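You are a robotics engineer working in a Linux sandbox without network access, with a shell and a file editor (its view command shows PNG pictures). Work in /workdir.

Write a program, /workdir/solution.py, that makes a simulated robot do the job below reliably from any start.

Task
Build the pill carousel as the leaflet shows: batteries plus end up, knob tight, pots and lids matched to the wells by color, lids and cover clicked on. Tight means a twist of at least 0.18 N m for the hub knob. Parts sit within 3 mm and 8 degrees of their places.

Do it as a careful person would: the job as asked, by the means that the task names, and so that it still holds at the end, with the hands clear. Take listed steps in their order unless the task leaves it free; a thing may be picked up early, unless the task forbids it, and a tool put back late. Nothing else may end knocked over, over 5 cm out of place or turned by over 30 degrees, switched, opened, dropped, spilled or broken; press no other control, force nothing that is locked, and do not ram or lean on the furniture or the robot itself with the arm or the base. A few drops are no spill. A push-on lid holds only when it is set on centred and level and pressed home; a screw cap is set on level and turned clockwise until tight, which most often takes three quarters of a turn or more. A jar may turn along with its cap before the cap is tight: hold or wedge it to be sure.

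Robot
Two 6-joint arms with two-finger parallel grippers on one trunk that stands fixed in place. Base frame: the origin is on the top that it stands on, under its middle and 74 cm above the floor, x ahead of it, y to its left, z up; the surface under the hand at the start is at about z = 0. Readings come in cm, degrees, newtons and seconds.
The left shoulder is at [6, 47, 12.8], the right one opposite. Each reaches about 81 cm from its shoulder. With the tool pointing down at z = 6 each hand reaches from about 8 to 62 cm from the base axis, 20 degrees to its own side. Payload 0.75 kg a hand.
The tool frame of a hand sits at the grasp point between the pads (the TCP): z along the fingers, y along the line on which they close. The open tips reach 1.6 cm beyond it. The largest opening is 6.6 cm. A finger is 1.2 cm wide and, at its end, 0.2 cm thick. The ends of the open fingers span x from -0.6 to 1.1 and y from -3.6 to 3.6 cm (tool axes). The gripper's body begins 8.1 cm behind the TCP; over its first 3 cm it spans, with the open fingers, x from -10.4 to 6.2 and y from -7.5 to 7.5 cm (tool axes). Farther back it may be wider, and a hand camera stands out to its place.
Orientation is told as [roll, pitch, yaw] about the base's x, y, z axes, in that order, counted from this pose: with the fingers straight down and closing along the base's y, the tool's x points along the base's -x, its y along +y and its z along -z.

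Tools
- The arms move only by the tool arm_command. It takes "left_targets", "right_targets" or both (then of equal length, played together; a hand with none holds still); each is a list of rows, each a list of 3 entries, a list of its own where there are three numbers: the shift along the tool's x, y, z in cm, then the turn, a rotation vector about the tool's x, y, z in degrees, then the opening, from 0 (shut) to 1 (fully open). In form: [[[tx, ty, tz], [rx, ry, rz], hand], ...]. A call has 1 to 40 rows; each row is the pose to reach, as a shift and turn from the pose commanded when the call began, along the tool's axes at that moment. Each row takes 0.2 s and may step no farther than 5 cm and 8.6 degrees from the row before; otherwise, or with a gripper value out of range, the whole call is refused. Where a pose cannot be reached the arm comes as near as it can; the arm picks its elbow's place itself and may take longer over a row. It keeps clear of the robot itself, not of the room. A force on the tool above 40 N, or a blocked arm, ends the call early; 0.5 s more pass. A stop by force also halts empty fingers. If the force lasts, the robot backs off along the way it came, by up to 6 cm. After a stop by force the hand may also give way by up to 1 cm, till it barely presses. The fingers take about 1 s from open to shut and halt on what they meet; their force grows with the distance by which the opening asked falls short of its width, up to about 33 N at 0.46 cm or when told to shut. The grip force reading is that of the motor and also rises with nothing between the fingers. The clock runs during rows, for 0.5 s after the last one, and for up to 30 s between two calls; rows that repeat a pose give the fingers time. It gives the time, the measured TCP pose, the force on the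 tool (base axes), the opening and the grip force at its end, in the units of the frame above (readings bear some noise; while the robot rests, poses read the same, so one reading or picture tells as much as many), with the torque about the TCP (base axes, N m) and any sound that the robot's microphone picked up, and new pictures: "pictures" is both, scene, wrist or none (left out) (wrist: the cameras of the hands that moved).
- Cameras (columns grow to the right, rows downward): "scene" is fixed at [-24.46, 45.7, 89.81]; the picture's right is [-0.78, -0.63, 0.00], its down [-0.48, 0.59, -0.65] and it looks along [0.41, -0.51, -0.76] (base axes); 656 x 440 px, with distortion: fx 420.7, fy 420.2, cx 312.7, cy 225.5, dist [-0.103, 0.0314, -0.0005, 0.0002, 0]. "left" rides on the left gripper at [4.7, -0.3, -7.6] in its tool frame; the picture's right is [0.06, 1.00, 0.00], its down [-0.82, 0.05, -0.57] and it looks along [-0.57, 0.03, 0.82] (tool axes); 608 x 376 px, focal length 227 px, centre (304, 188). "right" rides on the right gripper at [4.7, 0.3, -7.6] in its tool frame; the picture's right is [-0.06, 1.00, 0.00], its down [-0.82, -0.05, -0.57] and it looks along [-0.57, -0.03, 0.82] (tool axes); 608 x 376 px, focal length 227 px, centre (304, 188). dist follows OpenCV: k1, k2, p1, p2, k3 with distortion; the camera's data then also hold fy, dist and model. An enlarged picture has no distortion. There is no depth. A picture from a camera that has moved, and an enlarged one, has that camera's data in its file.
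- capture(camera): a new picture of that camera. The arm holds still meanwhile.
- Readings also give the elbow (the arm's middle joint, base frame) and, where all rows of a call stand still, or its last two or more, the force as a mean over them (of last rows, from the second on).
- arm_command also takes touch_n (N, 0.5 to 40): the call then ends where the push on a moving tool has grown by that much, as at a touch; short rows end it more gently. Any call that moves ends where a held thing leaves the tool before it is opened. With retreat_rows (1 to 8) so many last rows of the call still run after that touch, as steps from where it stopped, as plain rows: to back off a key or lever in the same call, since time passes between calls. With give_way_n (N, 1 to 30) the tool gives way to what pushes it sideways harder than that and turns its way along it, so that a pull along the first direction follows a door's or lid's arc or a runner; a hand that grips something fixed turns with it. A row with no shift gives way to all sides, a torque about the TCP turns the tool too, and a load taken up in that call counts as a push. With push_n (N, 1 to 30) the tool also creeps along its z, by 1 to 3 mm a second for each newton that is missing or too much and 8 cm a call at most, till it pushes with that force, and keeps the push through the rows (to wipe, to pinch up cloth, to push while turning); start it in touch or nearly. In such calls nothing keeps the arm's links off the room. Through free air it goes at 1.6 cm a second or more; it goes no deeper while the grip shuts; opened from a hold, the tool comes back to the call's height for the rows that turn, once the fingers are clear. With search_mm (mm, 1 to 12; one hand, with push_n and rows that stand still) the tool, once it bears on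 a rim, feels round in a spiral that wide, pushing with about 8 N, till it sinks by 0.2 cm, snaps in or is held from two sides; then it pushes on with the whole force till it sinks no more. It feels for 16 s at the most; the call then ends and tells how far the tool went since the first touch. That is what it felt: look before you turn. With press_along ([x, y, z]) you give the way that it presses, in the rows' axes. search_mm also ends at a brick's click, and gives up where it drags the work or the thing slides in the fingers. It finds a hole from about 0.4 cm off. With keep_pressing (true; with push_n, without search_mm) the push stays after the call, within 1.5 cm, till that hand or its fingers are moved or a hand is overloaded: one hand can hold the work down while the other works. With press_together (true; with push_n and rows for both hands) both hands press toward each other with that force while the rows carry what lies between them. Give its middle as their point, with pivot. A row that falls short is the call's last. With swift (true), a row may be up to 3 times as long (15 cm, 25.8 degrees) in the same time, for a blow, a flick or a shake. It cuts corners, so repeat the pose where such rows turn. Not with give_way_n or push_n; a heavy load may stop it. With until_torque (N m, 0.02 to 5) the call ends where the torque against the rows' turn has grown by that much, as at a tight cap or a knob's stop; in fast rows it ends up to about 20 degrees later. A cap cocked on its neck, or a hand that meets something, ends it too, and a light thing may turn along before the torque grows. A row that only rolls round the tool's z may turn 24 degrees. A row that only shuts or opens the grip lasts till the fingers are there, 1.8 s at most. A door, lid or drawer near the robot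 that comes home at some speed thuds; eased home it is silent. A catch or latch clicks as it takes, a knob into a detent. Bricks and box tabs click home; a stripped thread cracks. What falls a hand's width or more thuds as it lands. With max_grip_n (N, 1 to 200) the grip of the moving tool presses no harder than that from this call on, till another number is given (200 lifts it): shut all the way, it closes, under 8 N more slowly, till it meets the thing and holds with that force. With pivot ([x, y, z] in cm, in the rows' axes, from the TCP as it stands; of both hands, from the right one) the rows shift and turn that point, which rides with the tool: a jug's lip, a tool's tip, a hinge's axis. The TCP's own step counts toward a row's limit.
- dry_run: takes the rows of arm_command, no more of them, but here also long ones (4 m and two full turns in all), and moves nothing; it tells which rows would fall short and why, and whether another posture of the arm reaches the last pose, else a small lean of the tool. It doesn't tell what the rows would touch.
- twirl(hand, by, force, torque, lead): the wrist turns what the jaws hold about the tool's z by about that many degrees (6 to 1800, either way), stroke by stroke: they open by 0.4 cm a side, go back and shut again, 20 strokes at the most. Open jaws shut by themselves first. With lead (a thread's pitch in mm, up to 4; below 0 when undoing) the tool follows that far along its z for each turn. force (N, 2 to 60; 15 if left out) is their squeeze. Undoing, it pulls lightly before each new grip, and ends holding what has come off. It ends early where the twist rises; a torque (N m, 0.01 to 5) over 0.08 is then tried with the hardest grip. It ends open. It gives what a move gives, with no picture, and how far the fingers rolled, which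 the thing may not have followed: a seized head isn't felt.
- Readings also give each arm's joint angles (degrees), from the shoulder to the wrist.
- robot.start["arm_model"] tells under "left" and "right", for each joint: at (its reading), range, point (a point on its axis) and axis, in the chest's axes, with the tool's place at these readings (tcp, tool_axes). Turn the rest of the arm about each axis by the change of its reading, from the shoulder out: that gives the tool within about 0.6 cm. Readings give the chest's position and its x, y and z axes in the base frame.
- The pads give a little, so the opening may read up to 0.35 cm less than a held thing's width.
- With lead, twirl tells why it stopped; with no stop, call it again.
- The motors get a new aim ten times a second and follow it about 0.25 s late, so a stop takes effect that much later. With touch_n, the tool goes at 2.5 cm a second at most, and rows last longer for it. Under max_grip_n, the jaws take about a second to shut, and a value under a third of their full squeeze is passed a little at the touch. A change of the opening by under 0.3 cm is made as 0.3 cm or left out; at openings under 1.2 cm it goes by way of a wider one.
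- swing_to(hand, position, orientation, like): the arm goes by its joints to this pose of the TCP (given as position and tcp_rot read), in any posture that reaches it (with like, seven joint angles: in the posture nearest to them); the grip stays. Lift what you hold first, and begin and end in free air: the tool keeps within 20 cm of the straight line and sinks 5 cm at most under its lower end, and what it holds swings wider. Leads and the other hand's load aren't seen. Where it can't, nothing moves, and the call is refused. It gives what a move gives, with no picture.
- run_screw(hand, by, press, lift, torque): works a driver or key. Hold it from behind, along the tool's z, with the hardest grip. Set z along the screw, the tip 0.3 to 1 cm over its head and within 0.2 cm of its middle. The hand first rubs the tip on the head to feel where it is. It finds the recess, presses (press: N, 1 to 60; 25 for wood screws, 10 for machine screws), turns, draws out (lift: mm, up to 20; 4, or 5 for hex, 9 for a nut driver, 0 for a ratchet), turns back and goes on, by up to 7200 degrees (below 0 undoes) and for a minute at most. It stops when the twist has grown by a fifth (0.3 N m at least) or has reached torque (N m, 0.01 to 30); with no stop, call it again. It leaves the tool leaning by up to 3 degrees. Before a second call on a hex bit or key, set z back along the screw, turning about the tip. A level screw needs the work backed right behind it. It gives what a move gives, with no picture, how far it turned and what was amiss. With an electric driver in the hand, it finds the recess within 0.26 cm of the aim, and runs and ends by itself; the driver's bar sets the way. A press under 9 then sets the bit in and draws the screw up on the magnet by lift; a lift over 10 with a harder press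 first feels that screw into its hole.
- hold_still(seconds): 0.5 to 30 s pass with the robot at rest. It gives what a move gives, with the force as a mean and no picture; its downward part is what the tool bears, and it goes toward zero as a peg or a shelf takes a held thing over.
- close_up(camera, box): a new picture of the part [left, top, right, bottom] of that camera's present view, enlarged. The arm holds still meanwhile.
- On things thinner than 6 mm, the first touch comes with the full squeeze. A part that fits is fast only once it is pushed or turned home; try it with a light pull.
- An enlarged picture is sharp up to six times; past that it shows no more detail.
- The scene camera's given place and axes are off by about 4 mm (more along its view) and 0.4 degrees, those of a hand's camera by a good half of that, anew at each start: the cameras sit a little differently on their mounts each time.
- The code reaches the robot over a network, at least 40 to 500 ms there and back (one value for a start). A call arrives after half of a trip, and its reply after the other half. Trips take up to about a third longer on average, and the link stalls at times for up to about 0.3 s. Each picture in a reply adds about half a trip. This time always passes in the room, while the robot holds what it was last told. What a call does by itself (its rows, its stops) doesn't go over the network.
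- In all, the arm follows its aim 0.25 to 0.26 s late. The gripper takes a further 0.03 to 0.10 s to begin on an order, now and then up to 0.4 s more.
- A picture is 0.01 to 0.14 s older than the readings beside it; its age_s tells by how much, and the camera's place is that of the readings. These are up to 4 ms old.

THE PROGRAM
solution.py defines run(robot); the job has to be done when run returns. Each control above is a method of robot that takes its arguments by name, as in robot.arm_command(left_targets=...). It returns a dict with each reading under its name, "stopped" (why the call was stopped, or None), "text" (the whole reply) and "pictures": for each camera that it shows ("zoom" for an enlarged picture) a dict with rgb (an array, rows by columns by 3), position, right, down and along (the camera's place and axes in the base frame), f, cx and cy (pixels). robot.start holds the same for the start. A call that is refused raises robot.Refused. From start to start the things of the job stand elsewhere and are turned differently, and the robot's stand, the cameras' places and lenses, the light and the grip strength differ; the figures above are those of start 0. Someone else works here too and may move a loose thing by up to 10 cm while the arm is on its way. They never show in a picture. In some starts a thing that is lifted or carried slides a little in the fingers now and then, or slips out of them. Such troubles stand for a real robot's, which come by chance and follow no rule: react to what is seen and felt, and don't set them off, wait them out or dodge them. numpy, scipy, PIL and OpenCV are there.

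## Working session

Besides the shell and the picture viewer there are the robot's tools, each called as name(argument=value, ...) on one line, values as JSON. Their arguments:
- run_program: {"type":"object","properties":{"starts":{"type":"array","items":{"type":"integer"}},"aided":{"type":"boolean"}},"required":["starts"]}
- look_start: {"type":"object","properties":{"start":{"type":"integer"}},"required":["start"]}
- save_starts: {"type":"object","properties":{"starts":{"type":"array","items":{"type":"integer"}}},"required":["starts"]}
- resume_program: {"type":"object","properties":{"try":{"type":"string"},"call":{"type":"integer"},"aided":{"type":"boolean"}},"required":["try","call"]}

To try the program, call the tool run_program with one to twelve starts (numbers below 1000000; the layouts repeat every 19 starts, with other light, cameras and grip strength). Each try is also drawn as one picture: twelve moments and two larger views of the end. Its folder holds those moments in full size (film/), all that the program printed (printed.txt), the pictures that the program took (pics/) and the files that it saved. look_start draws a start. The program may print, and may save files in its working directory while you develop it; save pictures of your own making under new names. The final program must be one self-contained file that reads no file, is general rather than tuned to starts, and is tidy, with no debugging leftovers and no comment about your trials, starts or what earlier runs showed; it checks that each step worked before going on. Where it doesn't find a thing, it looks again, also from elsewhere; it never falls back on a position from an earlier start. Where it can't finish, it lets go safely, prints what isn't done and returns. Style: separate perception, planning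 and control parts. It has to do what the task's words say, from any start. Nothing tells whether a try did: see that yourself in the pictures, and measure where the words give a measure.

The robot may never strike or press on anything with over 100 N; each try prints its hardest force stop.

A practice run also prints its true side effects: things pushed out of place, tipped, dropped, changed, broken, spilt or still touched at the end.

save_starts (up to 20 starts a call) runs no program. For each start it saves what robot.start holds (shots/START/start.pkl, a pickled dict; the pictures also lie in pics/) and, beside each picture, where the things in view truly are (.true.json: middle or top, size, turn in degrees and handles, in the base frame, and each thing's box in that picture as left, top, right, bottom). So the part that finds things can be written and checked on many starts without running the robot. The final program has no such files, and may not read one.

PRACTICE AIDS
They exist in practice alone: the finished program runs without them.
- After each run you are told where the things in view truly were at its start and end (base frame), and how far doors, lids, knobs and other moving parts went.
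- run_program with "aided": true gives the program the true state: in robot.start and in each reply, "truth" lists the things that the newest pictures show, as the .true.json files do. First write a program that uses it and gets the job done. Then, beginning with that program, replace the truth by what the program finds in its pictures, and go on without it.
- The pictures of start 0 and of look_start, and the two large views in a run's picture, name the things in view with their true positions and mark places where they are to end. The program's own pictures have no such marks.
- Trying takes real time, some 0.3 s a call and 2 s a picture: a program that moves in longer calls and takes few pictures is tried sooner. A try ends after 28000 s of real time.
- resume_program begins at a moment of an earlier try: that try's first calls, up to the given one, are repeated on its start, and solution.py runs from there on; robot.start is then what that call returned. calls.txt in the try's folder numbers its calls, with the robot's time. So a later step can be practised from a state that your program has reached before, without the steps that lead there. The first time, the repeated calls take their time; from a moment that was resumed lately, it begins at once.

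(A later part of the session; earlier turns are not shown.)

```bash
cd /workdir && cat src/i_job.py
```

```text
# ======================================================================================
# The job: getting about and finding things.
# ======================================================================================

VIEWPOINTS = ((48, -60, 0), (44, -10, 10), (32, -10, 10), (26, 10, 0), (14, 40, -10), (14, 0, 0), (14, -80, 0), (21, -80, 0),
              (32, -30, 0))
WIDE = [104, 0, 504, 247]


class Trouble(Exception):
    """A step that can't be done."""


def ball(kind, frame, margin):
    return carry(frame, [0, 0, kind.height / 2]), math.hypot(kind.radius, kind.height / 2) + margin


class Scout:
    """Moves the hands about and keeps the world up to date."""

    def __init__(self, robot):
        self.link, self.world = Link(robot), World()
        self.eyes, self.planner = Eyes(self.link, self.world), Planner(self.world)
        self.arms = {hand: Arm(self.link, self.world.belief, hand) for hand in SIDES}
        self.parked, self.given_up = set(), set()

    def go(self, hand, goal):
        """Bring a hand to a pose, with the other one out of its way."""
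        for other in set(SIDES) - self.parked - {hand}:
            self.park(other)
        self.parked.discard(hand)
        self.drive(hand, goal)

    def drive(self, hand, goal):
        arm, world, goal = self.arms[hand], self.world, within_reach(hand, goal)
        if world.is_holding(hand):
            load = carry(world.held_pose(), outline(world.hold.part.kind))
            arm.travel(self.planner.route(hand, arm.tool, goal, arm.gap, load), 3.2)
        else:
            arm.travel(self.planner.route(hand, arm.tool, goal, max(arm.gap, arm.opening)), 4.2)

    def park(self, hand):
        self.drive(hand, around(hand, 27, -12, 20))
        self.parked.add(hand)

    def view_from(self, hand, tool):
        self.go(hand, tool)
        if self.arms[hand].opening < WIDEST and not self.world.is_holding(hand):
            self.arms[hand].set_fingers(WIDEST)
        return self.eyes.take(hand, WIDE)

    def look(self, hand, *balls):
        """An enlarged picture of these (middle, radius) pairs."""
        points = [middle + radius * way for middle, radius in balls for way in np.r_[np.eye(3), -np.eye(3)]]
        return self.eyes.aim_at(hand, np.array(points), self.arms[hand].tool)

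    def survey(self):
        world, eyes = self.world, self.eyes
        far_side = np.array(list(itertools.product((42, 70), (-35, 45), (0, 26))), float)
        scenes, views = [], {}
        for hand, arm in self.arms.items():
            self.drive(hand, pose(arm.tool[:3, :3], [*arm.tool[:2, 3], max(arm.tool[2, 3], 24)]))
        for hand in SIDES:
            scenes.append(eyes.aim_at('scene', far_side))
            views[hand] = [self.view_from(hand, around(hand, radius, angle, 25, lean)) for radius, angle, lean in VIEWPOINTS]
        left, right = views['left'], views['right']
        eyes.find(LEAFLET, scenes)
        eyes.find(BASE, [view for pair in zip(left, right) for view in pair])
        eyes.calibrate(world.base, left + right)
        eyes.find(WHEEL, left[::-1] + right)
        eyes.calibrate(world.wheel, left + right)
        for kind in (POT, LID):
            eyes.find(kind, right[::-1] + left)
        for kind in (COVER, KNOB, BATTERY, BUSHING):
            eyes.find(kind, left[::-1] + right)
        note('LOST', [str(part) for part in world.lost()])  #dev

    def search(self, part, patience=None):
        """Look for a lost part from nearby, beginning where it was last or where its like are; tells whether it was found."""
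        world = self.world
        known = [other for other in world.parts if other.attitude is not None and other.kind is not LEAFLET]
        hints = [other for other in known if other is part] or [other for other in known if other.kind is part.kind] or known
        middle = np.mean([world.pose_of(other)[:2, 3] for other in hints], axis=0) if hints else np.array([30.0, 0.0])
        note('SEARCH', part, middle)  #dev
        for hand, tool in itertools.islice(self.planner.viewpoints(middle), patience):
            view = self.view_from(hand, tool)
            for attitude in part.kind.attitudes:
                self.eyes.find(part.kind, [view], attitude)
                if part.state != 'lost':
                    return True
        return False

    def find_lost(self, needed):
        """Look everywhere for the lost parts that are needed now, and briefly for those that might be in the way."""
        for part in self.world.lost():
            if part.state != 'lost' or part.kind is LEAFLET:
                continue
            if part in needed and not self.search(part):
                raise Trouble(f'the {part} is nowhere to be seen')
            if part not in needed and part not in self.given_up and not self.search(part, 9):
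                self.given_up.add(part)


# ======================================================================================
# The job: taking parts and putting them in their places.
# ======================================================================================

POT_ORDER = ('green', 'yellow', 'orange', 'red', 'pink', 'purple', 'blue')
CLICK_FORCES = (12, 17, 22, 27, 31)
THREAD_PITCH, TWIST_WANTED, TWIST_ENOUGH = 0.125, 0.44, 0.36


class Builder(Scout):
    """`move` is the move under way, and `mishaps` counts what has gone wrong since its part was gripped."""

    def __init__(self, robot):
        super().__init__(robot)
        self.move, self.mishaps = None, 0

    @property
    def arm(self):
        return self.arms[self.move.hand]

    @property
    def load(self):
        return self.world.hold.part

    @property
    def load_pose(self):
        return self.arm.tool @ self.world.held_pose()

    @property
    def foot(self):
        """The middle of the held part's underside, in the tool's axes."""
        return self.world.held_pose()[:3, 3]

    def steps(self):
        """The parts and their seats in the leaflet's order."""
        world, base, wheel = self.world, self.world.base, self.world.wheel
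        for battery, hole in zip(world.batteries, CELL_HOLES):
            yield battery, Seat(base, standing(*hole, 2.4), 2.0, HOLDER_TOP - 2.4, 0.05, (base,))
        yield world.cover, Seat(base, standing(13.72, 0, 3.2), 4.3, HOLDER_TOP - 3.2, 0.07, (base, *world.batteries))
        yield world.bushing, Seat(base, standing(0, 0, DECK), 4.8, PIN_TOP - DECK, 0.07, (base, world.cover))
        yield wheel, Seat(base, standing(0, 0, 2.4), 4.6, 3.6, 0.06, (base, world.bushing))
        yield world.knob, Seat(base, standing(0, 0, 6.05), 1.0, PIN_TOP - 6.05, 0.06, (wheel,))
        for colour in POT_ORDER:
            yield world.pots[colour], Seat(wheel, standing(*WELLS[colour], WELL_FLOOR), 1.6, WELL_RIM - WELL_FLOOR, 0.08, (wheel,))
        for colour in POT_ORDER:
            yield world.lids[colour], Seat(world.pots[colour], standing(0, 0, 2.5), 1.3, 0.9, 0.06, (wheel, world.pots[colour]))

    # ---------------------------------------------------------------- taking

    def sight(self, part):
        """Make sure from above that a part and its neighbours are where they were."""
        world, eyes = self.world, self.eyes
        view = eyes.take(self.move.hand, WIDE)
        world.belief.loosen(part, [0.6, 0.6, 4])
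        gone = [] if eyes.observe(view, part, 1.5) else [part]
        gone += eyes.missing(eyes.correct(view), [other for other in world.parts if other.state == 'loose' and other is not part])
        for other in gone:
            other.state = 'lost'
        if gone:
            raise Mishap(f'the {gone[0]} is not where it was')

    def pick(self, part):
        kind, world, arm, take = part.kind, self.world, self.arm, self.move.take
        planned = world.pose_of(part)
        arm.opening = min(kind.width + 2 * take.play, WIDEST)
        self.go(arm.hand, shifted(take.tool, (kind.bite + (9 if kind is WHEEL else 4.5)) * UP))
        self.sight(part)
        frame = world.pose_of(part)
        if kind.period or is_lying(frame):
            grip = frame @ inverse(planned) @ take.tool
        else:
            grip = shifted(take.tool, frame[:3, 3] - planned[:3, 3])
        tips = np.array([0, 0, TIP])
        arm.slide(shifted(grip, (kind.bite + 2) * UP), shifted(grip, (kind.bite + 0.5) * UP), pace=1.0)
        arm.line_up(tips, carry(grip, tips) + (kind.bite + 0.5) * UP, 0.1 if kind is KNOB else take.play / 3.5, 3)
        arm.slide(grip)
        if abs(arm.tool[2, 3] - grip[2, 3]) > 0.17:
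            arm.dip(tips, carry(grip, tips)[2])
        arm.set_fingers(0, max_grip_n=200)
        note('   gripped', part, 'gap', arm.gap, arm.reading('finger_force'), 'off', arm.tool[:3, 3] - grip[:3, 3])  #dev
        if not self.fits_fingers(kind):
            part.state = 'lost'
            raise Mishap(f'the fingers missed the {part}')
        held = inverse(arm.tool) @ frame
        held[1, 3] -= carry(held, [0, 0, kind.height - kind.bite / 2])[1]
        world.take_hold(arm.hand, part, held)
        self.mishaps = 0

    def fits_fingers(self, kind):
        return self.arm.opening == 0 and -0.55 < self.arm.gap - kind.width < 0.2

    def tool_for(self, goal, height=0.0):
        """The tool's pose that has the held part so far above its goal, turned as planned as far as the part allows."""
        kind, back = self.load.kind, inverse(self.world.held_pose())
        spare = wrap(tool_yaw(self.move.leave.tool) - tool_yaw(goal @ back))
        if kind is WHEEL or is_lying(goal):
            spare = 0
        elif kind.period:
            spare -= wrap(spare, kind.period)
        return shifted(spun(goal, spare), height * UP) @ back

    def check_load(self, goal, marks=(), shift=0.07):
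        """Measure the held part and the marks of its goal in one picture; returns the marks that showed."""
        part, world, before = self.load, self.world, self.load_pose
        if not self.fits_fingers(part.kind):
            raise Mishap(f'the {part} has left the fingers')
        view = self.look(self.move.hand, ball(part.kind, before, 0.3), (goal[:3, 3], part.kind.radius + 2.5))
        if not self.eyes.measure_hold(view):
            raise Mishap(f'the {part} does not show between the fingers')
        after = self.load_pose
        if np.linalg.norm(after[:3, 3] - before[:3, 3]) > 0.5 or angle_between(after[:3, 2], before[:3, 2]) > 4:
            raise Mishap(f'the {part} has slid in the fingers')
        if marks:
            world.belief.unsettle(marks[-1], shift)
        return [mark for mark in marks if self.eyes.observe(view, mark, 0.5 + 3 * shift)]

    # ---------------------------------------------------------------- leaving

    def let_go(self, goal, carrier=None):
        """Open the fingers on a part that rests at about this pose and lift them clear of it."""
        arm, part, kind = self.arm, self.load, self.load.kind
        arm.relax()
        tool, frame = arm.tool, self.load_pose
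        arm.set_fingers(min(kind.width + 2 * min(self.move.leave.play, 0.6), WIDEST))
        rest = spun(pose(goal[:3, :3], [*frame[:2, 3], goal[2, 3]]), yaw_of(frame) - yaw_of(goal))
        self.world.belief.place(part, rest, 0.15, carrier)
        part.state, self.world.hold = 'loose', None
        top = shifted(tool, (kind.bite + (9 if kind is WHEEL else 3.5)) * UP)
        arm.slide(shifted(tool, (kind.bite + 0.5) * UP), within_reach(arm.hand, top), pace=0.8)

    def set_down(self):
        arm, spot = self.arm, self.move.stop
        self.go(arm.hand, self.tool_for(spot, 2.0))
        if self.mishaps < 5:
            self.check_load(spot)
        arm.slide(self.tool_for(spot, 0.8), self.tool_for(spot, -0.15), pace=0.4)
        if self.load_pose[2, 3] > spot[2, 3] + 0.5 and self.mishaps < 5:
            raise Mishap(f'something lies under the {self.load}')
        self.let_go(spot)

    def approach(self, seat):
        """Carry the held part over its seat; a large one stops short first, where it doesn't hide the seat."""
        kind, world, hand = self.load.kind, self.world, self.move.hand
        above = self.tool_for(world.seat_pose(seat), seat.clear + 1.6)
        aside = {COVER: 6 * above[:3, 1] * np.sign(above[:3, 1] @ (shoulder(hand) - above[:3, 3])), WHEEL: 15 * above[:3, 0]}
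        self.go(hand, shifted(above, aside.get(kind, 0) * np.array([1, 1, 0])))
        if not self.check_load(world.seat_pose(seat), seat.marks, 0.25):
            self.find_again(seat.marks)
            raise Mishap(f'the {seat.carrier} was not where it had been')
        if kind in aside:
            self.go(hand, self.tool_for(world.seat_pose(seat), seat.clear + 1.2))

    def find_again(self, marks):
        """Look for a seat's marks from higher up, else count the base as lost."""
        base = self.world.base
        for hand, tool in itertools.islice(self.planner.viewpoints(self.world.pose_of(base)[:2, 3]), 3):
            view = self.view_from(hand, shifted(tool, 5 * UP))
            self.world.belief.loosen(base, [2, 2, 6])
            if self.eyes.observe(view, marks[0], 4.0, VAGUE, (-8, 0, 8)):
                return
        base.state = 'lost'

    def enter(self, seat):
        """Bring the held part into the mouth of its seat."""
        arm, world = self.arm, self.world
        for attempt, nudge in enumerate((0, 0.07, -0.07)):
            goal = world.seat_pose(seat)
            joints = arm.dipped(world.belief.read_joints(arm.hand, self.tool_for(goal, seat.mouth)), self.foot, goal[2, 3] + seat.mouth + 0.3)
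            hover = world.belief.true_tool(arm.hand, tool_at(arm.hand, joints))
            arm.slide(*([] if attempt else [shifted(hover, (seat.clear + 0.5 - seat.mouth) * UP)]), hover)
            self.check_load(goal, seat.marks)
            mouth = world.seat_pose(seat)[:3, 3] + seat.mouth * UP + nudge * hover[:3, 0] * [1, 1, 0]
            if not 0.12 < self.load_pose[2, 3] - mouth[2] < 0.6:
                arm.dip(self.foot, mouth[2] + 0.3)
            if arm.line_up(self.foot, mouth, seat.tolerance) < 3 * seat.tolerance and self.sinks(mouth[2]):
                return
            arm.dip(self.foot, mouth[2] + 0.5)
        raise Mishap(f'the {self.load} does not go in')

    def sinks(self, level):
        """Lower the held part; tells whether it gets below this level, as far as its kind can without a push or a turn."""
        for depth in (0.55, 0.9):
            self.arm.dip(self.foot, level - depth)
            note('   ENTRY', self.load, depth, self.load_pose[2, 3] - level, self.load_pose[:3, 3], 'F', self.arm.reading('contact_force'), 'stretch', stretch(self.arm.hand, self.arm.tool), self.link.sounds)  #dev
            if self.load.kind in (KNOB, LID) or self.load_pose[2, 3] < level - 0.55 * depth:
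                return True
        return False

    def click(self):
        """Press ever harder until the held part is heard to snap on."""
        for force in CLICK_FORCES:
            if re.search('snap|click', self.link.sounds):
                return
            try:
                self.arm.press(self.foot, force)
            except Mishap:
                break
        if not re.search('snap|click', self.link.sounds):
            raise Mishap(f'the {self.load} does not click on')

    def tighten(self, seat):
        """Screw the knob down stroke by stroke with a light grip, then nip it up with a firm one."""
        arm, side, level = self.arm, SIDES[self.move.hand], self.load_pose[2, 3]
        arm.press(self.foot, 2)
        for _ in range(12):
            begin = arm.joints[5]
            try:
                arm.roll(side * begin + 150, 18, until_torque=0.1, max_grip_n=20)
                note('   stroke', 'z', self.load_pose[:3, 3], arm.reading('ft_torque'), arm.gap)  #dev
            except Mishap:
                if self.nip_up():
                    return
            level = max(level - THREAD_PITCH * abs(arm.joints[5] - begin) / 360, self.world.seat_pose(seat)[2, 3])
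            arm.relax()
            arm.set_fingers(KNOB.width + 1.2)
            arm.roll(side * arm.joints[5] - 155, 23.5)
            arm.slide(pose(pointing(tool_yaw(arm.tool)), [*self.world.seat_pose(seat)[:2, 3], level + self.foot[2]]))
            arm.set_fingers(0, max_grip_n=20)
            if not self.fits_fingers(KNOB):
                raise Mishap('the knob has come off its pin')
        raise Trouble('the knob does not get tight')

    def nip_up(self):
        """Turn on by degrees; tells whether the twist, with the wrist's own friction in it, has got high enough."""
        arm, peak = self.arm, 0.0
        arm.roll(1.0, 1.0, max_grip_n=200)
        for _ in range(9):
            arm.roll(1.0, 1.0)
            peak = max(peak, arm.reading('ft_torque')[2])
            note('   nip', arm.reading('ft_torque'), arm.joints[5] - joints_for(arm.hand, arm.aim)[5], arm.gap, self.link.sounds)  #dev
            if peak > TWIST_WANTED:
                break
        return peak > TWIST_ENOUGH

    def insert(self, seat):
        part, world, arm = self.load, self.world, self.arm
        self.approach(seat)
        self.link.sounds = ''
        self.enter(seat)
        goal = world.seat_pose(seat)
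        if part.kind is KNOB:
            checkpoint(self, 'knob down')  #dev
            self.tighten(seat)
        elif part.kind is LID:
            self.click()
        elif part.kind is COVER:
            arm.slide(self.tool_for(goal, 0.15), pace=0.45)
            self.click()
        else:
            arm.slide(self.tool_for(goal, -0.2), pace=0.45)
            if self.load_pose[2, 3] > goal[2, 3] + 0.5:
                raise Mishap(f'the {part} does not go home')
        note('   HOME', part, self.load_pose[:3, 3] - goal[:3, 3])  #dev
        self.let_go(goal, seat.carrier)
        self.confirm(part, seat)

    def confirm(self, part, seat):
        """See that a part sits in its seat; one that has clicked on or is tight can't be anywhere else."""
        world, hand = self.world, self.move.hand
        for swing in (0, 40, -80):
            if swing:
                self.go(hand, spun(shifted(self.arm.tool, 1.5 * UP), swing))
            view = self.look(hand, ball(part.kind, world.seat_pose(seat), 3))
            world.belief.unsettle(seat.marks[-1], 0.1)
            for mark in seat.marks:
                self.eyes.observe(view, mark, 0.6)
            frame = self.eyes.measure_seated(view, part)
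            note('   FITTED', part, None if frame is None else (inverse(world.seat_pose(seat)) @ frame)[:3, 3], None if frame is None else yaw_of(inverse(world.seat_pose(seat)) @ frame))  #dev
            if part.kind in (COVER, KNOB, LID) or (frame is not None and is_home(part.kind, inverse(world.seat_pose(seat)) @ frame)):
                part.state = 'fitted'
                return
        if frame is None:
            part.state = 'lost'
        else:
            world.belief.place(part, frame, 0.3)
        raise Mishap(f'the {part} does not sit in its place')

    # ---------------------------------------------------------------- the whole

    def back_off(self):
        """After a mishap, see whether the part is still held, and rise a little."""
        arm = self.arm
        if self.world.hold:
            arm.set_fingers(0, max_grip_n=200)
            if not self.fits_fingers(self.load.kind):
                self.world.belief.place(self.load, standing(*self.load_pose[:2, 3]))
                self.load.state, self.world.hold = 'lost', None
        if arm.opening == 0 and not self.world.hold:
            arm.set_fingers(max(arm.gap + 1.2, 3.0))
        arm.slide(within_reach(arm.hand, shifted(arm.tool, 3 * UP)))

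    def advance(self, part, seat):
        """Make the next move that brings a part toward its seat."""
        world = self.world
        self.find_lost([part, *seat.carrier.stack])
        if part.state == 'held':
            self.move = self.planner.onward(self.move.hand, part, world.held_pose(), world.seat_pose(seat), self.mishaps > 2)
        else:
            self.move = self.planner.move(part, world.seat_pose(seat))
        if self.move.cost == math.inf:
            raise Trouble(f'no hand gets the {part} to its place')
        note('MOVE', part, self.move.hand, 'cost', self.move.cost, 'lean', 180 - tilt_of(self.move.leave.tool), 'twist', self.move.take.tool is not None and twist_of(self.move.hand, self.move.take.tool), twist_of(self.move.hand, self.move.leave.tool), 'play', self.move.take.play, self.move.leave.play, 'stop', None if self.move.stop is None else self.move.stop[:2, 3])  #dev
        if part.state != 'held':
            self.pick(part)
        if self.move.stop is None:
            self.insert(seat)
        else:
            self.set_down()

    def install(self, part, seat):
        upset = False
        for _ in range(14):
            try:
                if upset and self.move:
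                    self.back_off()
                upset = False
                self.advance(part, seat)
            except Mishap as mishap:
                note('MISHAP', mishap, self.link.sounds)  #dev
                if str(mishap).count('does not') and self.mishaps > 0: raise Trouble('dev abort')  #dev
                upset, self.mishaps = True, self.mishaps + 1
            if part.state == 'fitted':
                return
        raise Trouble(f'the {part} could not be fitted')

    def build(self):
        if self.world.lost(BASE):  #dev
            self.survey()
        for part, seat in self.steps():
            if part.state != 'fitted':
                checkpoint(self, str(part))  #dev
                self.install(part, seat)
        for hand in SIDES:
            self.park(hand)


def run(robot):
    job = Builder(robot)
    restore(job)  #dev
    job.build()
```

```bash
cd /workdir && cat tools/harness.py tools/build.py tools/dev.py tools/pics.py; ls runs
```

```text
# ---------------------------------------------------------------- development harness
import pickle as _pickle, time as _time, traceback as _traceback, os as _os
np.set_printoptions(precision=2, suppress=True, linewidth=200)


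class _Recorder:
    def __init__(self, robot):
        self._robot, self.start, self.Refused = robot, robot.start, robot.Refused
        self.log, self.pictures, self.clock = [('start', {}, self._strip(robot.start))], 0, _time.time()
        self.file = open('notes.txt', 'w')

    def _strip(self, reply):
        kept = dict(reply)
        kept['pictures'] = {k: {a: b for a, b in v.items() if a != 'rgb'} for k, v in (reply.get('pictures') or {}).items()}
        return kept

    def __getattr__(self, name):
        def call(**arguments):
            try:
                reply = getattr(self._robot, name)(**arguments)
            except self.Refused as error:
                self.log.append((name, arguments, {'refused': str(error)}))
                note('REFUSED', name, error)
                raise
            self.log.append((name, arguments, self._strip(reply)))
            self.pictures += bool(reply.get('pictures'))
            if reply.get('stopped'):
                note('STOPPED', reply['stopped'])
            return reply
        return call

    def save(self):
        _pickle.dump(self.log, open('log.pkl', 'wb'))


_REC = None


def note(*words):
    if _REC is not None:
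        words = [f'{w:.2f}' if isinstance(w, float) else str(w) for w in words]
        print(f'[{len(_REC.log) - 1} p{_REC.pictures} {_time.time() - _REC.clock:.0f}s]', *words, file=_REC.file, flush=True)


def run(robot):
    global _REC
    _REC = _Recorder(robot)
    try:
        _main(_REC)
    except Exception:
        note(_traceback.format_exc())
        print('CRASH', _traceback.format_exc()[-150:])
    finally:
        note('END cpu', _time.process_time())
        _REC.save()


RESUME = None


def checkpoint(job, name):
    world = job.world
    index = lambda p: None if p is None else world.parts.index(p)
    state = dict(mean=world.belief.mean, spread=world.belief.spread, parked=job.parked, move=job.move and dict(vars(job.move), take=vars(job.move.take), leave=vars(job.move.leave)),
                 hold=world.hold and dict(vars(world.hold), part=index(world.hold.part)),
                 slots={k if isinstance(k, str) else index(k): v for k, v in world.belief.slots.items()},
                 parts=[{k: index(v) if k == 'carrier' else v for k, v in vars(p).items() if k != 'kind'} for p in world.parts],
                 arms={h: {k: v for k, v in vars(a).items() if k not in ('link', 'belief')} for h, a in job.arms.items()})
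    number = len(_REC.log) - 1 + (RESUME[1] if RESUME else 0)
    _pickle.dump(state, open(f'ck_{number}.pkl', 'wb'))
    note('CHECKPOINT', number, name)


def restore(job):
    if RESUME:
        state, world = _pickle.load(open(f'/workdir/runs/{RESUME[0]}/ck_{RESUME[1]}.pkl', 'rb')), job.world
        world.belief.mean, world.belief.spread, job.parked = state['mean'], state['spread'], state['parked']
        world.belief.slots = {k if isinstance(k, str) else world.parts[k]: v for k, v in state['slots'].items()}
        for part, values in zip(world.parts, state['parts']):
            vars(part).update(values)
            part.carrier = None if values.get('carrier') is None else world.parts[values['carrier']]
        h, m = state.get('hold'), state['move']
        world.hold = h and Hold(**dict(h, part=world.parts[h['part']]))
        job.move = m and Move(**dict(m, take=Grasp(**m['take']), leave=Grasp(**m['leave'])))
        for hand, values in state['arms'].items():
            vars(job.arms[hand]).update(values)
        first = _pickle.load(open(f'/workdir/shots/{int(RESUME[0].split("start")[1].split("_")[0]) % 19}/start.pkl', 'rb'))
        job.eyes.lenses = {source: View(picture) for source, picture in first['pictures'].items()}
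"""build.py final | build.py dev [experiment.py] [run:call]"""
import sys, glob, re
text=''.join(open(f).read() for f in sorted(glob.glob('/workdir/src/*.py')))
if sys.argv[1]=='final':
    text=''.join(l for l in text.splitlines(True) if not l.rstrip().endswith('#dev'))
else:
    text="import os; os.environ['OMP_NUM_THREADS']=os.environ['OPENBLAS_NUM_THREADS']='1'\n"+text.replace('def run(robot):','def _main(robot):')+open('/workdir/tools/harness.py').read()
    for f in sys.argv[2:]:
        if ':' in f: text+='\nRESUME = (%r, %s)\n'%tuple(f.split(':'))
        else: text+='\n\n'+open(f).read()
compile(text,'solution','exec'); open('/workdir/solution.py','w').write(text); print(len(text.splitlines()),'lines')
import sys, json, glob, pickle, os, time
import numpy as np, cv2
from PIL import Image
np.set_printoptions(precision=2,suppress=True,linewidth=170)
def loadpic(path):
    path=path.replace('.png','').replace('.json','')
    j=json.load(open(path+'.json')); j['rgb']=np.array(Image.open(path+'.png').convert('RGB')); return j
import types
_m=types.ModuleType('src'); sys.modules['src']=_m; G=_m.__dict__
G['note']=lambda *a:None
def use(ns,letters='abcdefghij'):
    for f in sorted(glob.glob('/workdir/src/*.py')):
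        if os.path.basename(f)[0] in letters: exec(compile(open(f).read(),f,'exec'),G)
    ns.update({k:v for k,v in G.items() if not k.startswith('__')})
def draw(view,items,sc=2,others=(),r=12):
    im=cv2.resize(view.rgb,None,fx=sc,fy=sc,interpolation=cv2.INTER_CUBIC)
    cols=[(0,255,0),(255,0,255),(0,255,255),(255,255,0),(255,0,0)]
    for k,(shape,frame) in enumerate(items):
        _,px,_=G['visible_edges'](view,shape,frame,others)
        for u,v in px: cv2.circle(im,(int((u*sc-.5)*16),int((v*sc-.5)*16)),r,cols[k%5],-1,cv2.LINE_AA,4)
    return im
def label(im,t,y=14,x=3):
    im=np.ascontiguousarray(im); cv2.putText(im,t,(int(x),int(y)),0,.45,(0,0,0),3); cv2.putText(im,t,(int(x),int(y)),0,.45,(255,255,0),1); return im
def mont(ims,cols,out='/workdir/view/a.png'):
    h=max(i.shape[0] for i in ims); w=max(i.shape[1] for i in ims); rows=-(-len(ims)//cols)
    M=np.zeros((rows*h,cols*w,3),np.uint8)
    for k,i in enumerate(ims): M[k//cols*h:k//cols*h+i.shape[0],k%cols*w:k%cols*w+i.shape[1]]=i
    Image.fromarray(M).save(out)
def getviews(run):
    """views of a run; v.call is the call number"""
    L=pickle.load(open(run+'/log.pkl','rb')); files=sorted(f for f in glob.glob(run+'/pics/*.png') if not os.path.basename(f).startswith('000')); out=[]; last=L[0][2]
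    files=files[len(files)-sum(len(r.get('pictures',())) for _,_,r in L[1:]):]
    for n,(name,k,r) in enumerate(L[1:],1):
        if 'left_position' in r: last=r
        for cam in r.get('pictures',()):
            f=files.pop(0); h=k.get('camera',cam)
            v=G['View'](loadpic(f),h); v.name=f.split('/')[-1][:-4]; v.source=h; v.call=n
            if h!='scene':
                v.gap=last[h+'_finger_gap']; v.blockers=[(G['fingers_shape'](v.gap),v.camera@G['inverse'](G['MOUNTS'][h]))]
            out.append(v)
    return out
def plot(curves,w=420,h=260,title=''):
    im=np.full((h,w,3),255,np.uint8); xs=np.concatenate([np.asarray(c[0],float) for c in curves]); ys=np.concatenate([np.asarray(c[1],float) for c in curves])
    x0,x1,y0,y1=xs.min(),xs.max()+1e-6,ys.min(),ys.max()+1e-6; cols=[(200,0,0),(0,130,0),(0,0,220),(200,120,0),(150,0,180),(0,150,150)]
    P=lambda x,y:(int(35+(x-x0)/(x1-x0)*(w-45)),int(h-20-(y-y0)/(y1-y0)*(h-40)))
    if y0<0<y1: cv2.line(im,P(x0,0),P(x1,0),(190,190,190))
    for k,c in enumerate(curves):
        pts=[P(x,y) for x,y in zip(c[0],c[1])]
        for p in pts: cv2.circle(im,p,2,cols[k%6],-1)
        if len(c)<3: cv2.polylines(im,[np.array(pts)],False,cols[k%6],1,cv2.LINE_AA)
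    for t,p in ((f'{y1:.2f}',(0,22)),(f'{y0:.2f}',(0,h-20)),(f'{x0:.1f}',(30,h-4)),(f'{x1:.1f}',(w-45,h-4)),(title,(100,12))): cv2.putText(im,t,p,0,.4,(0,0,0),1)
    return im
def calibrated(run):
    """views with the cameras and the world of the checkpoint that follows each"""
    V=getviews('/workdir/runs/'+run); cks=sorted((int(f.split('_')[-1][:-4]),f) for f in glob.glob(f'/workdir/runs/{run}/ck_*.pkl'))
    first=open(f'/workdir/runs/{run}/notes.txt').readline(); off=int(first.split()[4]) if first.startswith('[0 p0 0s] CHECKPOINT') else 0
    for v in V:
        f=next((f for n,f in cks if n>=v.call+off),cks[-1][1]); v.world=loadworld(f)
        v.camera=v.world.belief.camera(v.source,v.read_camera)
        if v.source!='scene': v.tool=v.camera@G['inverse'](v.world.belief.mount(v.source)); v.blockers=[(G['fingers_shape'](v.gap),v.tool)]
    return V
def loadworld(f):
    state=pickle.load(open(f,'rb')); world=G['World']()
    world.belief.mean, world.belief.spread = state['mean'], state['spread']
    world.belief.slots = {k if isinstance(k, str) else world.parts[k]: v for k, v in state['slots'].items()}
    for part, values in zip(world.parts, state['parts']):
        vars(part).update(values); part.carrier = None if values.get('carrier') is None else world.parts[values['carrier']]
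    return world
from dev import *
# pics.py run cols scale p1 p2 ... (picture counters as in notes)
run=sys.argv[1]; fs=sorted(f for f in glob.glob(f'/workdir/runs/{run}/pics/*.png') if not os.path.basename(f).startswith('000')); sc=float(sys.argv[3]); ps=[]
L=pickle.load(open(f'/workdir/runs/{run}/log.pkl','rb')); fs=fs[len(fs)-sum(len(r.get('pictures',())) for _,_,r in L[1:]):]
for a in sys.argv[4:]: ps+=list(range(int(a.split('-')[0]),int(a.split('-')[-1])+1))
mont([label(cv2.resize(np.array(Image.open(fs[p-1]).convert('RGB')),None,fx=sc,fy=sc,interpolation=cv2.INTER_AREA),f'p{p}') for p in ps],int(sys.argv[2]))
002_start0
003_start13
004_start14
005_start14
006_start0
006_start1
006_start2
006_start3
006_start4
006_start5
006_start6
006_start7
006_start8
006_start9
007_start13
007_start14
007_start16
007_start17
008_start14
009_start0
010_start14
011_start14
012_start14
013_start1
013_start22
013_start43
014_start1
014_start22
015_start14
015_start2
015_start6
016_start6
```

```bash
cd /workdir && ls runs/016_start6 | head -40; grep -n "CHECKP" runs/016_start6/notes.txt | tail -12; awk '/CHECKPOINT 402/,0' runs/016_start6/notes.txt | grep -v "travel\|audit\|verify" | cut -c1-220 | head -120
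```

```text
calls.txt
ck_166.pkl
ck_177.pkl
ck_227.pkl
ck_259.pkl
ck_290.pkl
ck_321.pkl
ck_340.pkl
ck_369.pkl
ck_386.pkl
ck_402.pkl
ck_432.pkl
ck_462.pkl
ck_491.pkl
film
film.png
log.pkl
notes.txt
pics
printed.txt
solution.py
21:[11 p3 46s] CHECKPOINT 177 knob down
45:[61 p4 313s] CHECKPOINT 227 green pot
89:[93 p10 442s] CHECKPOINT 259 yellow pot
133:[124 p16 564s] CHECKPOINT 290 orange pot
176:[155 p22 702s] CHECKPOINT 321 red pot
207:[174 p26 780s] CHECKPOINT 340 pink pot
251:[203 p31 835s] CHECKPOINT 369 purple pot
279:[220 p35 870s] CHECKPOINT 386 blue pot
310:[236 p39 908s] CHECKPOINT 402 green lid
355:[266 p45 976s] CHECKPOINT 432 yellow lid
400:[296 p51 1046s] CHECKPOINT 462 orange lid
444:[325 p57 1111s] CHECKPOINT 491 red lid
[236 p39 908s] CHECKPOINT 402 green lid
[236 p39 911s] MOVE green lid right cost 4.01 lean 0.00 twist 1.01 -2.38 play 0.90 0.90 stop [16.5 -1.5]
[238 p40 916s]    observe green lid right sup 0.76 118 miss [ 0.35 -0.02  0.28] [ 0.09 -0.11  0.  ] sur 1.94 now [ 37.85 -29.55  -0.03] tint [126.36   0.45   0.58]
[239 p40 917s]    slide off [-0.16 -0.1   0.02] F [4.9, 1.6, -2.1]
[239 p40 917s]    line up 0 [-0.17 -0.11]
[240 p40 919s]    slide off [-0.19 -0.11  0.12] F [2.7, 1.7, -1.1]
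[241 p40 920s]    gripped green lid gap 4.28 32.60 off [-0.21 -0.09  0.13]
[243 p41 925s]    in hand green lid sup 0.73 205 firm pos [0.07 0.18 1.97] moved [ 0.09  0.18 -0.12] [0.05 0.39 0.01] tint [130.8    0.56   0.35]
[244 p41 928s]    slide off [0.12 0.07 0.38] F [-1.2, -7.9, 0.1]
[247 p41 930s]    slide off [0.14 0.05 0.14] F [0.3, 4.8, -0.5]
[247 p41 933s] MOVE green lid left cost 0.59 lean 0.00 twist 2.44 -10.61 play 0.90 0.60 stop None
[250 p42 939s]    observe green lid left sup 0.66 116 miss [0.09 0.11 0.21] [-0.55 -0.28 -0.03] sur 1.37 now [16.79 -1.41 44.93] tint [130.63   0.58   0.54]
[251 p42 941s]    slide off [-0.05  0.12 -0.14] F [-1.2, 5.1, -2.9]
[251 p42 941s]    line up 0 [-0.04  0.1 ]
[252 p42 942s]    slide off [-0.08  0.12 -0.04] F [-0.1, -3.1, -1.3]
[253 p42 943s]    gripped green lid gap 4.30 32.60 off [-0.14  0.07 -0.01]
[255 p43 948s]    in hand green lid sup 0.68 243 firm pos [0.16 0.11 1.82] moved [ 0.07  0.11 -0.12] [-0.15  0.41 -0.  ] tint [130.43   0.6    0.3 ]
[255 p43 949s]    observe wheel left sup 0.62 348 miss [-0.18  0.2   0.08] [-0.63  0.01  0.29] sur 1.37 now [ 34.34   8.96 -86.05] tint [40.    0.07  0.35]
[255 p43 949s]    observe green pot left sup 0.71 48 miss [-0.    0.08  0.42] [0.38 0.32 0.  ] sur 1.34 now [ -2.7    5.8  164.85] tint [114.71   0.35   0.38]
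[256 p43 951s]    slide off [-0.11  0.12 -0.13] F [-4.2, 5.1, -2.0]
[257 p44 953s]    in hand green lid sup 0.70 272 firm pos [0.16 0.11 1.83] moved [ 0.07  0.11 -0.11] [-0.02  0.67  0.  ] tint [128.57   0.57   0.34]
[257 p44 953s]    observe wheel left sup 0.61 301 miss [-0.03 -0.01  0.07] [-0.8  -0.1  -0.09] sur 1.12 now [ 34.32   8.95 -86.07] tint [60.    0.05  0.3 ]
[257 p44 953s]    observe green pot left sup 0.00 0 miss [0. 0. 0.] [0. 0. 0.] sur inf now [ -2.7    5.8  164.85] tint None
[257 p44 953s]    line up 0 [-0.09  0.12]
[258 p44 956s]    line up 1 [ 0.18 -0.21]
[259 p44 958s]    line up 2 [ 0.   -0.01]
[260 p44 961s]    dip moved [-0.02 -0.11  0.06 -0.12  0.15 -0.09]
[260 p44 961s]    ENTRY green lid 0.55 -0.48 [39.87 12.18  5.67] F [3.4, -4.3, -0.5] stretch 51.07 
[261 p44 964s]    press 12 z [39.81 12.21  5.56] F [-1.6, 2.9, 15.4] 
[262 p44 967s]    press 17 z [39.82 12.17  5.44] F [3.9, -2.9, 19.4] heard: snap
[262 p44 967s]    HOME green lid [-0.11  0.14  0.19]
[265 p44 973s]    slide off [ 0.04  0.03 -0.07] F [4.3, -3.7, -0.2]
[266 p45 975s]    observe wheel left sup 0.60 445 miss [0.01 0.   0.03] [-0.68  0.35 -0.35] sur 1.40 now [ 34.33   8.95 -86.26] tint [37.14  0.09  0.46]
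[266 p45 975s]    observe green pot left sup 0.00 0 miss [0. 0. 0.] [0. 0. 0.] sur inf now [ -2.7    5.8  164.85] tint None
[266 p45 976s]    seated green lid sup 0.70 220 True [-0.03  0.01  0.35] 0.36
[266 p45 976s]    FITTED green lid [ 0.05  0.09 -0.  ] -15.61
[266 p45 976s] CHECKPOINT 432 yellow lid
[266 p45 979s] MOVE yellow lid right cost 4.45 lean 0.00 twist 41.47 -2.38 play 0.90 0.90 stop [16.5 -1.5]
[269 p46 986s]    observe yellow lid right sup 0.68 119 miss [-0.08 -0.41  0.27] [-0.18  0.44 -0.01] sur 1.83 now [ 36.6  -12.77   0.1 ] tint [49.81  0.78  0.8 ]
[270 p46 988s]    slide off [ 0.13 -0.1   0.05] F [3.1, 2.5, -1.7]
[270 p46 988s]    line up 0 [ 0.12 -0.11]
[271 p46 989s]    slide off [ 0.07 -0.17  0.12] F [0.7, 1.2, -3.3]
[272 p46 990s]    gripped yellow lid gap 4.33 33.30 off [ 0.09 -0.16  0.14]
[274 p47 995s]    in hand yellow lid sup 0.76 214 firm pos [0.12 0.12 1.95] moved [ 0.08  0.12 -0.15] [0.12 0.49 0.02] tint [50.08  0.82  0.61]
[275 p47 998s]    slide off [ 0.26 -0.07  0.37] F [-1.1, -0.2, 2.2]
[278 p47 1001s]    slide off [ 0.2  -0.1   0.03] F [-0.6, -0.3, -0.6]
[278 p47 1004s] MOVE yellow lid left cost 0.75 lean 0.00 twist 1.87 35.52 play 0.90 0.60 stop None
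[281 p48 1011s]    observe yellow lid left sup 0.65 117 miss [0.08 0.15 0.26] [-0.25 -0.26 -0.01] sur 1.72 now [ 16.9   -1.48 -15.57] tint [50.06  0.81  0.82]
[282 p48 1013s]    slide off [-0.11  0.15  0.04] F [-1.5, 7.0, -1.7]
[282 p48 1013s]    line up 0 [-0.11  0.17]
[283 p48 1014s]    slide off [-0.07  0.11 -0.02] F [-1.0, 1.7, -2.1]
[284 p48 1015s]    gripped yellow lid gap 4.37 32.30 off [-0.05  0.06  0.02]
[286 p49 1021s]    in hand yellow lid sup 0.78 222 firm pos [0.18 0.09 1.84] moved [ 0.05  0.09 -0.14] [ 0.17  0.44 -0.01] tint [48.37  0.74  0.69]
[286 p49 1021s]    observe wheel left sup 0.65 343 miss [-0.11  0.    0.05] [-0.44 -0.56  0.02] sur 1.10 now [ 34.23   8.95 -86.23] tint [54.    0.08  0.5 ]
[286 p49 1022s]    observe yellow pot left sup 0.78 47 miss [-0.08  0.02  0.41] [ 0.38  0.51 -0.  ] sur 1.64 now [ -6.22   1.51 134.81] tint [48.45  0.8   0.4 ]
[287 p49 1025s]    slide off [-0.03  0.12 -0.17] F [0.5, 0.3, -1.7]
[288 p50 1026s]    in hand yellow lid sup 0.71 222 firm pos [0.17 0.09 1.83] moved [ 0.04  0.09 -0.14] [0.4  0.24 0.05] tint [49.23  0.74  0.62]
[288 p50 1026s]    observe wheel left sup 0.60 333 miss [ 0.04  0.   -0.07] [-0.21 -0.84 -0.33] sur 2.08 now [ 34.26   8.96 -86.39] tint [49.41  0.07  0.45]
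[288 p50 1026s]    observe yellow pot left sup 0.00 0 miss [0. 0. 0.] [0. 0. 0.] sur inf now [ -6.22   1.5  134.81] tint None
[288 p50 1026s]    line up 0 [-0.06  0.1 ]
[289 p50 1029s]    line up 1 [-0.   -0.05]
[290 p50 1033s]    dip moved [-0.02 -0.11  0.01  0.12 -0.35 -0.06]
[290 p50 1033s]    ENTRY yellow lid 0.55 -0.48 [35.38 15.16  5.67] F [-2.0, 2.6, -1.0] stretch 45.85 
[291 p50 1036s]    press 12 z [35.4  15.16  5.56] F [4.1, -3.5, 17.7] 
[292 p50 1039s]    press 17 z [35.41 15.15  5.47] F [-0.6, 0.8, 19.2] heard: snap
[292 p50 1039s]    HOME yellow lid [ 0.04 -0.12  0.22]
[295 p50 1044s]    slide off [ 0.05 -0.11  0.17] F [3.3, -5.1, 0.5]
[296 p51 1045s]    observe wheel left sup 0.64 499 miss [ 0.04 -0.06 -0.02] [-0.41  0.02 -0.9 ] sur 1.88 now [ 34.29   8.91 -87.07] tint [35.29  0.09  0.39]
[296 p51 1045s]    observe yellow pot left sup 0.00 0 miss [0. 0. 0.] [0. 0. 0.] sur inf now [ -6.23   1.5  134.81] tint None
[296 p51 1046s]    seated yellow lid sup 0.73 172 True [-0.16  0.07  0.42] 0.29
[296 p51 1046s]    FITTED yellow lid [-0.05 -0.06 -0.  ] 0.07
[296 p51 1046s] CHECKPOINT 462 orange lid
[296 p51 1049s] MOVE orange lid right cost 4.81 lean 0.00 twist -15.83 -2.38 play 0.90 0.90 stop [16.5 -1.5]
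[299 p52 1055s]    observe orange lid right sup 0.73 118 miss [0.21 0.04 0.24] [ 0.09 -0.16  0.  ] sur 1.64 now [ 50.12 -20.71  -0.25] tint [25.44  0.72  0.86]
[300 p52 1056s]    slide off [-0.12 -0.16  0.01] F [5.0, 2.6, -1.5]
[300 p52 1056s]    line up 0 [-0.13 -0.17]
[301 p52 1057s]    slide off [-0.02 -0.1   0.01] F [-5.1, -2.7, -1.4]
[302 p52 1058s]    gripped orange lid gap 4.37 33.20 off [-0.03 -0.11  0.04]
[304 p53 1065s]    in hand orange lid sup 0.77 220 firm pos [0.22 0.14 1.84] moved [ 0.08  0.13 -0.14] [ 0.02  0.34 -0.  ] tint [25.65  0.83  0.62]
[305 p53 1068s]    slide off [0.19 0.04 0.36] F [0.8, 7.7, 3.5]
[308 p53 1072s]    slide off [ 0.11 -0.02  0.18] F [-1.2, -4.1, -0.2]
[308 p53 1074s] MOVE orange lid left cost 1.28 lean 0.00 twist 1.92 -77.76 play 0.90 0.35 stop None
[311 p54 1081s]    observe orange lid left sup 0.62 117 miss [0.12 0.05 0.2 ] [-0.13 -0.31 -0.  ] sur 1.30 now [16.87 -1.48 59.41] tint [27.53  0.83  0.81]
[312 p54 1083s]    slide off [-0.04  0.13 -0.13] F [0.6, 0.3, -1.3]
[312 p54 1083s]    line up 0 [-0.03  0.11]
[313 p54 1084s]    slide off [-0.06  0.08 -0.12] F [-0.6, 6.5, -3.8]
[314 p54 1085s]    gripped orange lid gap 4.37 33.00 off [-0.09 -0.02 -0.11]
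[316 p55 1091s]    in hand orange lid sup 0.65 247 firm pos [0.23 0.09 1.76] moved [ 0.03  0.09 -0.08] [ 0.2   0.35 -0.03] tint [28.25  0.85  0.83]
[316 p55 1091s]    observe wheel left sup 0.69 271 miss [ 0.15 -0.15  0.08] [-0.64 -0.18 -0.23] sur 1.47 now [ 34.42   8.77 -87.37] tint [45.71  0.09  0.45]
[316 p55 1091s]    observe orange pot left sup 0.00 0 miss [0. 0. 0.] [0. 0. 0.] sur inf now [  -4.96   -3.94 -165.11] tint [25.58  0.78  0.65]
[317 p55 1093s]    slide off [ 0.02 -0.04 -0.08] F [0.0, -0.6, -1.9]
[318 p56 1095s]    in hand orange lid sup 0.68 258 firm pos [0.23 0.08 1.74] moved [ 0.04  0.09 -0.09] [ 0.28  0.5  -0.01] tint [27.49  0.84  0.83]
[318 p56 1095s]    observe wheel left sup 0.65 328 miss [-0.02 -0.02  0.1 ] [-0.68 -0.25  0.06] sur 1.61 now [ 34.39   8.75 -87.44] tint None
[318 p56 1095s]    observe orange pot left sup 0.00 0 miss [0. 0. 0.] [0. 0. 0.] sur inf now [  -4.96   -3.94 -165.12] tint None
[318 p56 1095s]    line up 0 [ 0.05 -0.02]
[319 p56 1099s]    dip moved [-0.05 -0.04  0.05  0.   -0.17 -0.05]
[319 p56 1099s]    ENTRY orange lid 0.55 -0.55 [30.27 13.57  5.6 ] F [1.9, -2.8, 2.7] stretch 43.95 
[320 p56 1102s]    press 12 z [30.3  13.55  5.55] F [2.6, -1.9, 18.7] 
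[321 p56 1105s]    press 17 z [30.28 13.56  5.42] F [2.8, -4.8, 21.4] heard: snap
[321 p56 1105s]    HOME orange lid [0.05 0.03 0.17]
[324 p56 1109s]    slide off [ 0.08 -0.14  0.15] F [1.3, -2.3, 0.2]
[325 p57 1110s]    observe wheel left sup 0.66 473 miss [-0.    0.   -0.05] [ 0.13 -0.01 -0.17] sur 0.90 now [ 34.4    8.76 -87.55] tint [23.08  0.11  0.46]
[325 p57 1110s]    observe orange pot left sup 0.00 0 miss [0. 0. 0.] [0. 0. 0.] sur inf now [  -4.96   -3.94 -165.12] tint None
[325 p57 1111s]    seated orange lid sup 0.69 172 False [-0.    0.02  0.55] 9.65
[325 p57 1111s]    FITTED orange lid [ 0.02 -0.04  0.55] -105.28
[325 p57 1111s] CHECKPOINT 491 red lid
[325 p57 1114s] MOVE red lid right cost 4.46 lean 20.00 twist 4.26 9.29 play 0.90 0.35 stop None
[328 p58 1121s]    observe red lid right sup 0.83 140 miss [-0.03  0.03  0.03] [-0.63 -0.12  0.01] sur 0.47 now [ 46.9  -39.16   0.12] tint [13.9   0.57  0.61]
[329 p58 1122s]    slide off [-0.19 -0.09 -0.01] F [2.1, 1.7, -1.0]
[329 p58 1122s]    line up 0 [-0.19 -0.1 ]
[330 p58 1124s]    slide off [-0.21 -0.06  0.06] F [0.7, 1.5, 0.1]
[331 p58 1125s]    gripped red lid gap 4.33 32.90 off [-0.16  0.02  0.09]
[333 p59 1132s]    in hand red lid sup 0.74 188 firm pos [0.26 0.15 1.9 ] moved [0.03 0.15 0.01] [ 0.09  0.36 -0.02] tint [0.96 0.74 0.67]
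[333 p59 1133s]    observe wheel right sup 0.69 331 miss [0.1  0.13 0.  ] [ 0.32 -0.14  0.65] sur 0.96 now [ 34.48   8.87 -86.93] tint [24.    0.09  0.43]
[333 p59 1133s]    observe red pot right sup 0.70 92 miss [-0.01 -0.12  0.22] [-0.83  0.37 -0.  ] sur 1.77 now [ 0.01 -6.36 75.14] tint [358.29   0.77   0.27]
[334 p59 1135s]    slide off [ 0.1 -0.   0.2] F [-3.6, -9.8, -2.3]
[335 p60 1136s]    in hand red lid sup 0.68 191 firm pos [0.26 0.15 1.89] moved [0.02 0.14 0.01] [ 0.18  0.31 -0.05] tint [1.43 0.74 0.67]
[335 p60 1137s]    observe wheel right sup 0.60 333 miss [-0.04  0.01  0.06] [ 0.81 -1.02 -0.41] sur 2.66 now [ 34.43   8.88 -87.21] tint [337.5    0.13   0.24]
[335 p60 1137s]    observe red pot right sup 0.75 40 miss [ 0.01 -0.13  0.16] [-0.12 -0.19  0.  ] sur 1.25 now [ 0.03 -6.35 75.14] tint [356.79   0.64   0.35]
[335 p60 1137s]    line up 0 [ 0.13 -0.02]
```

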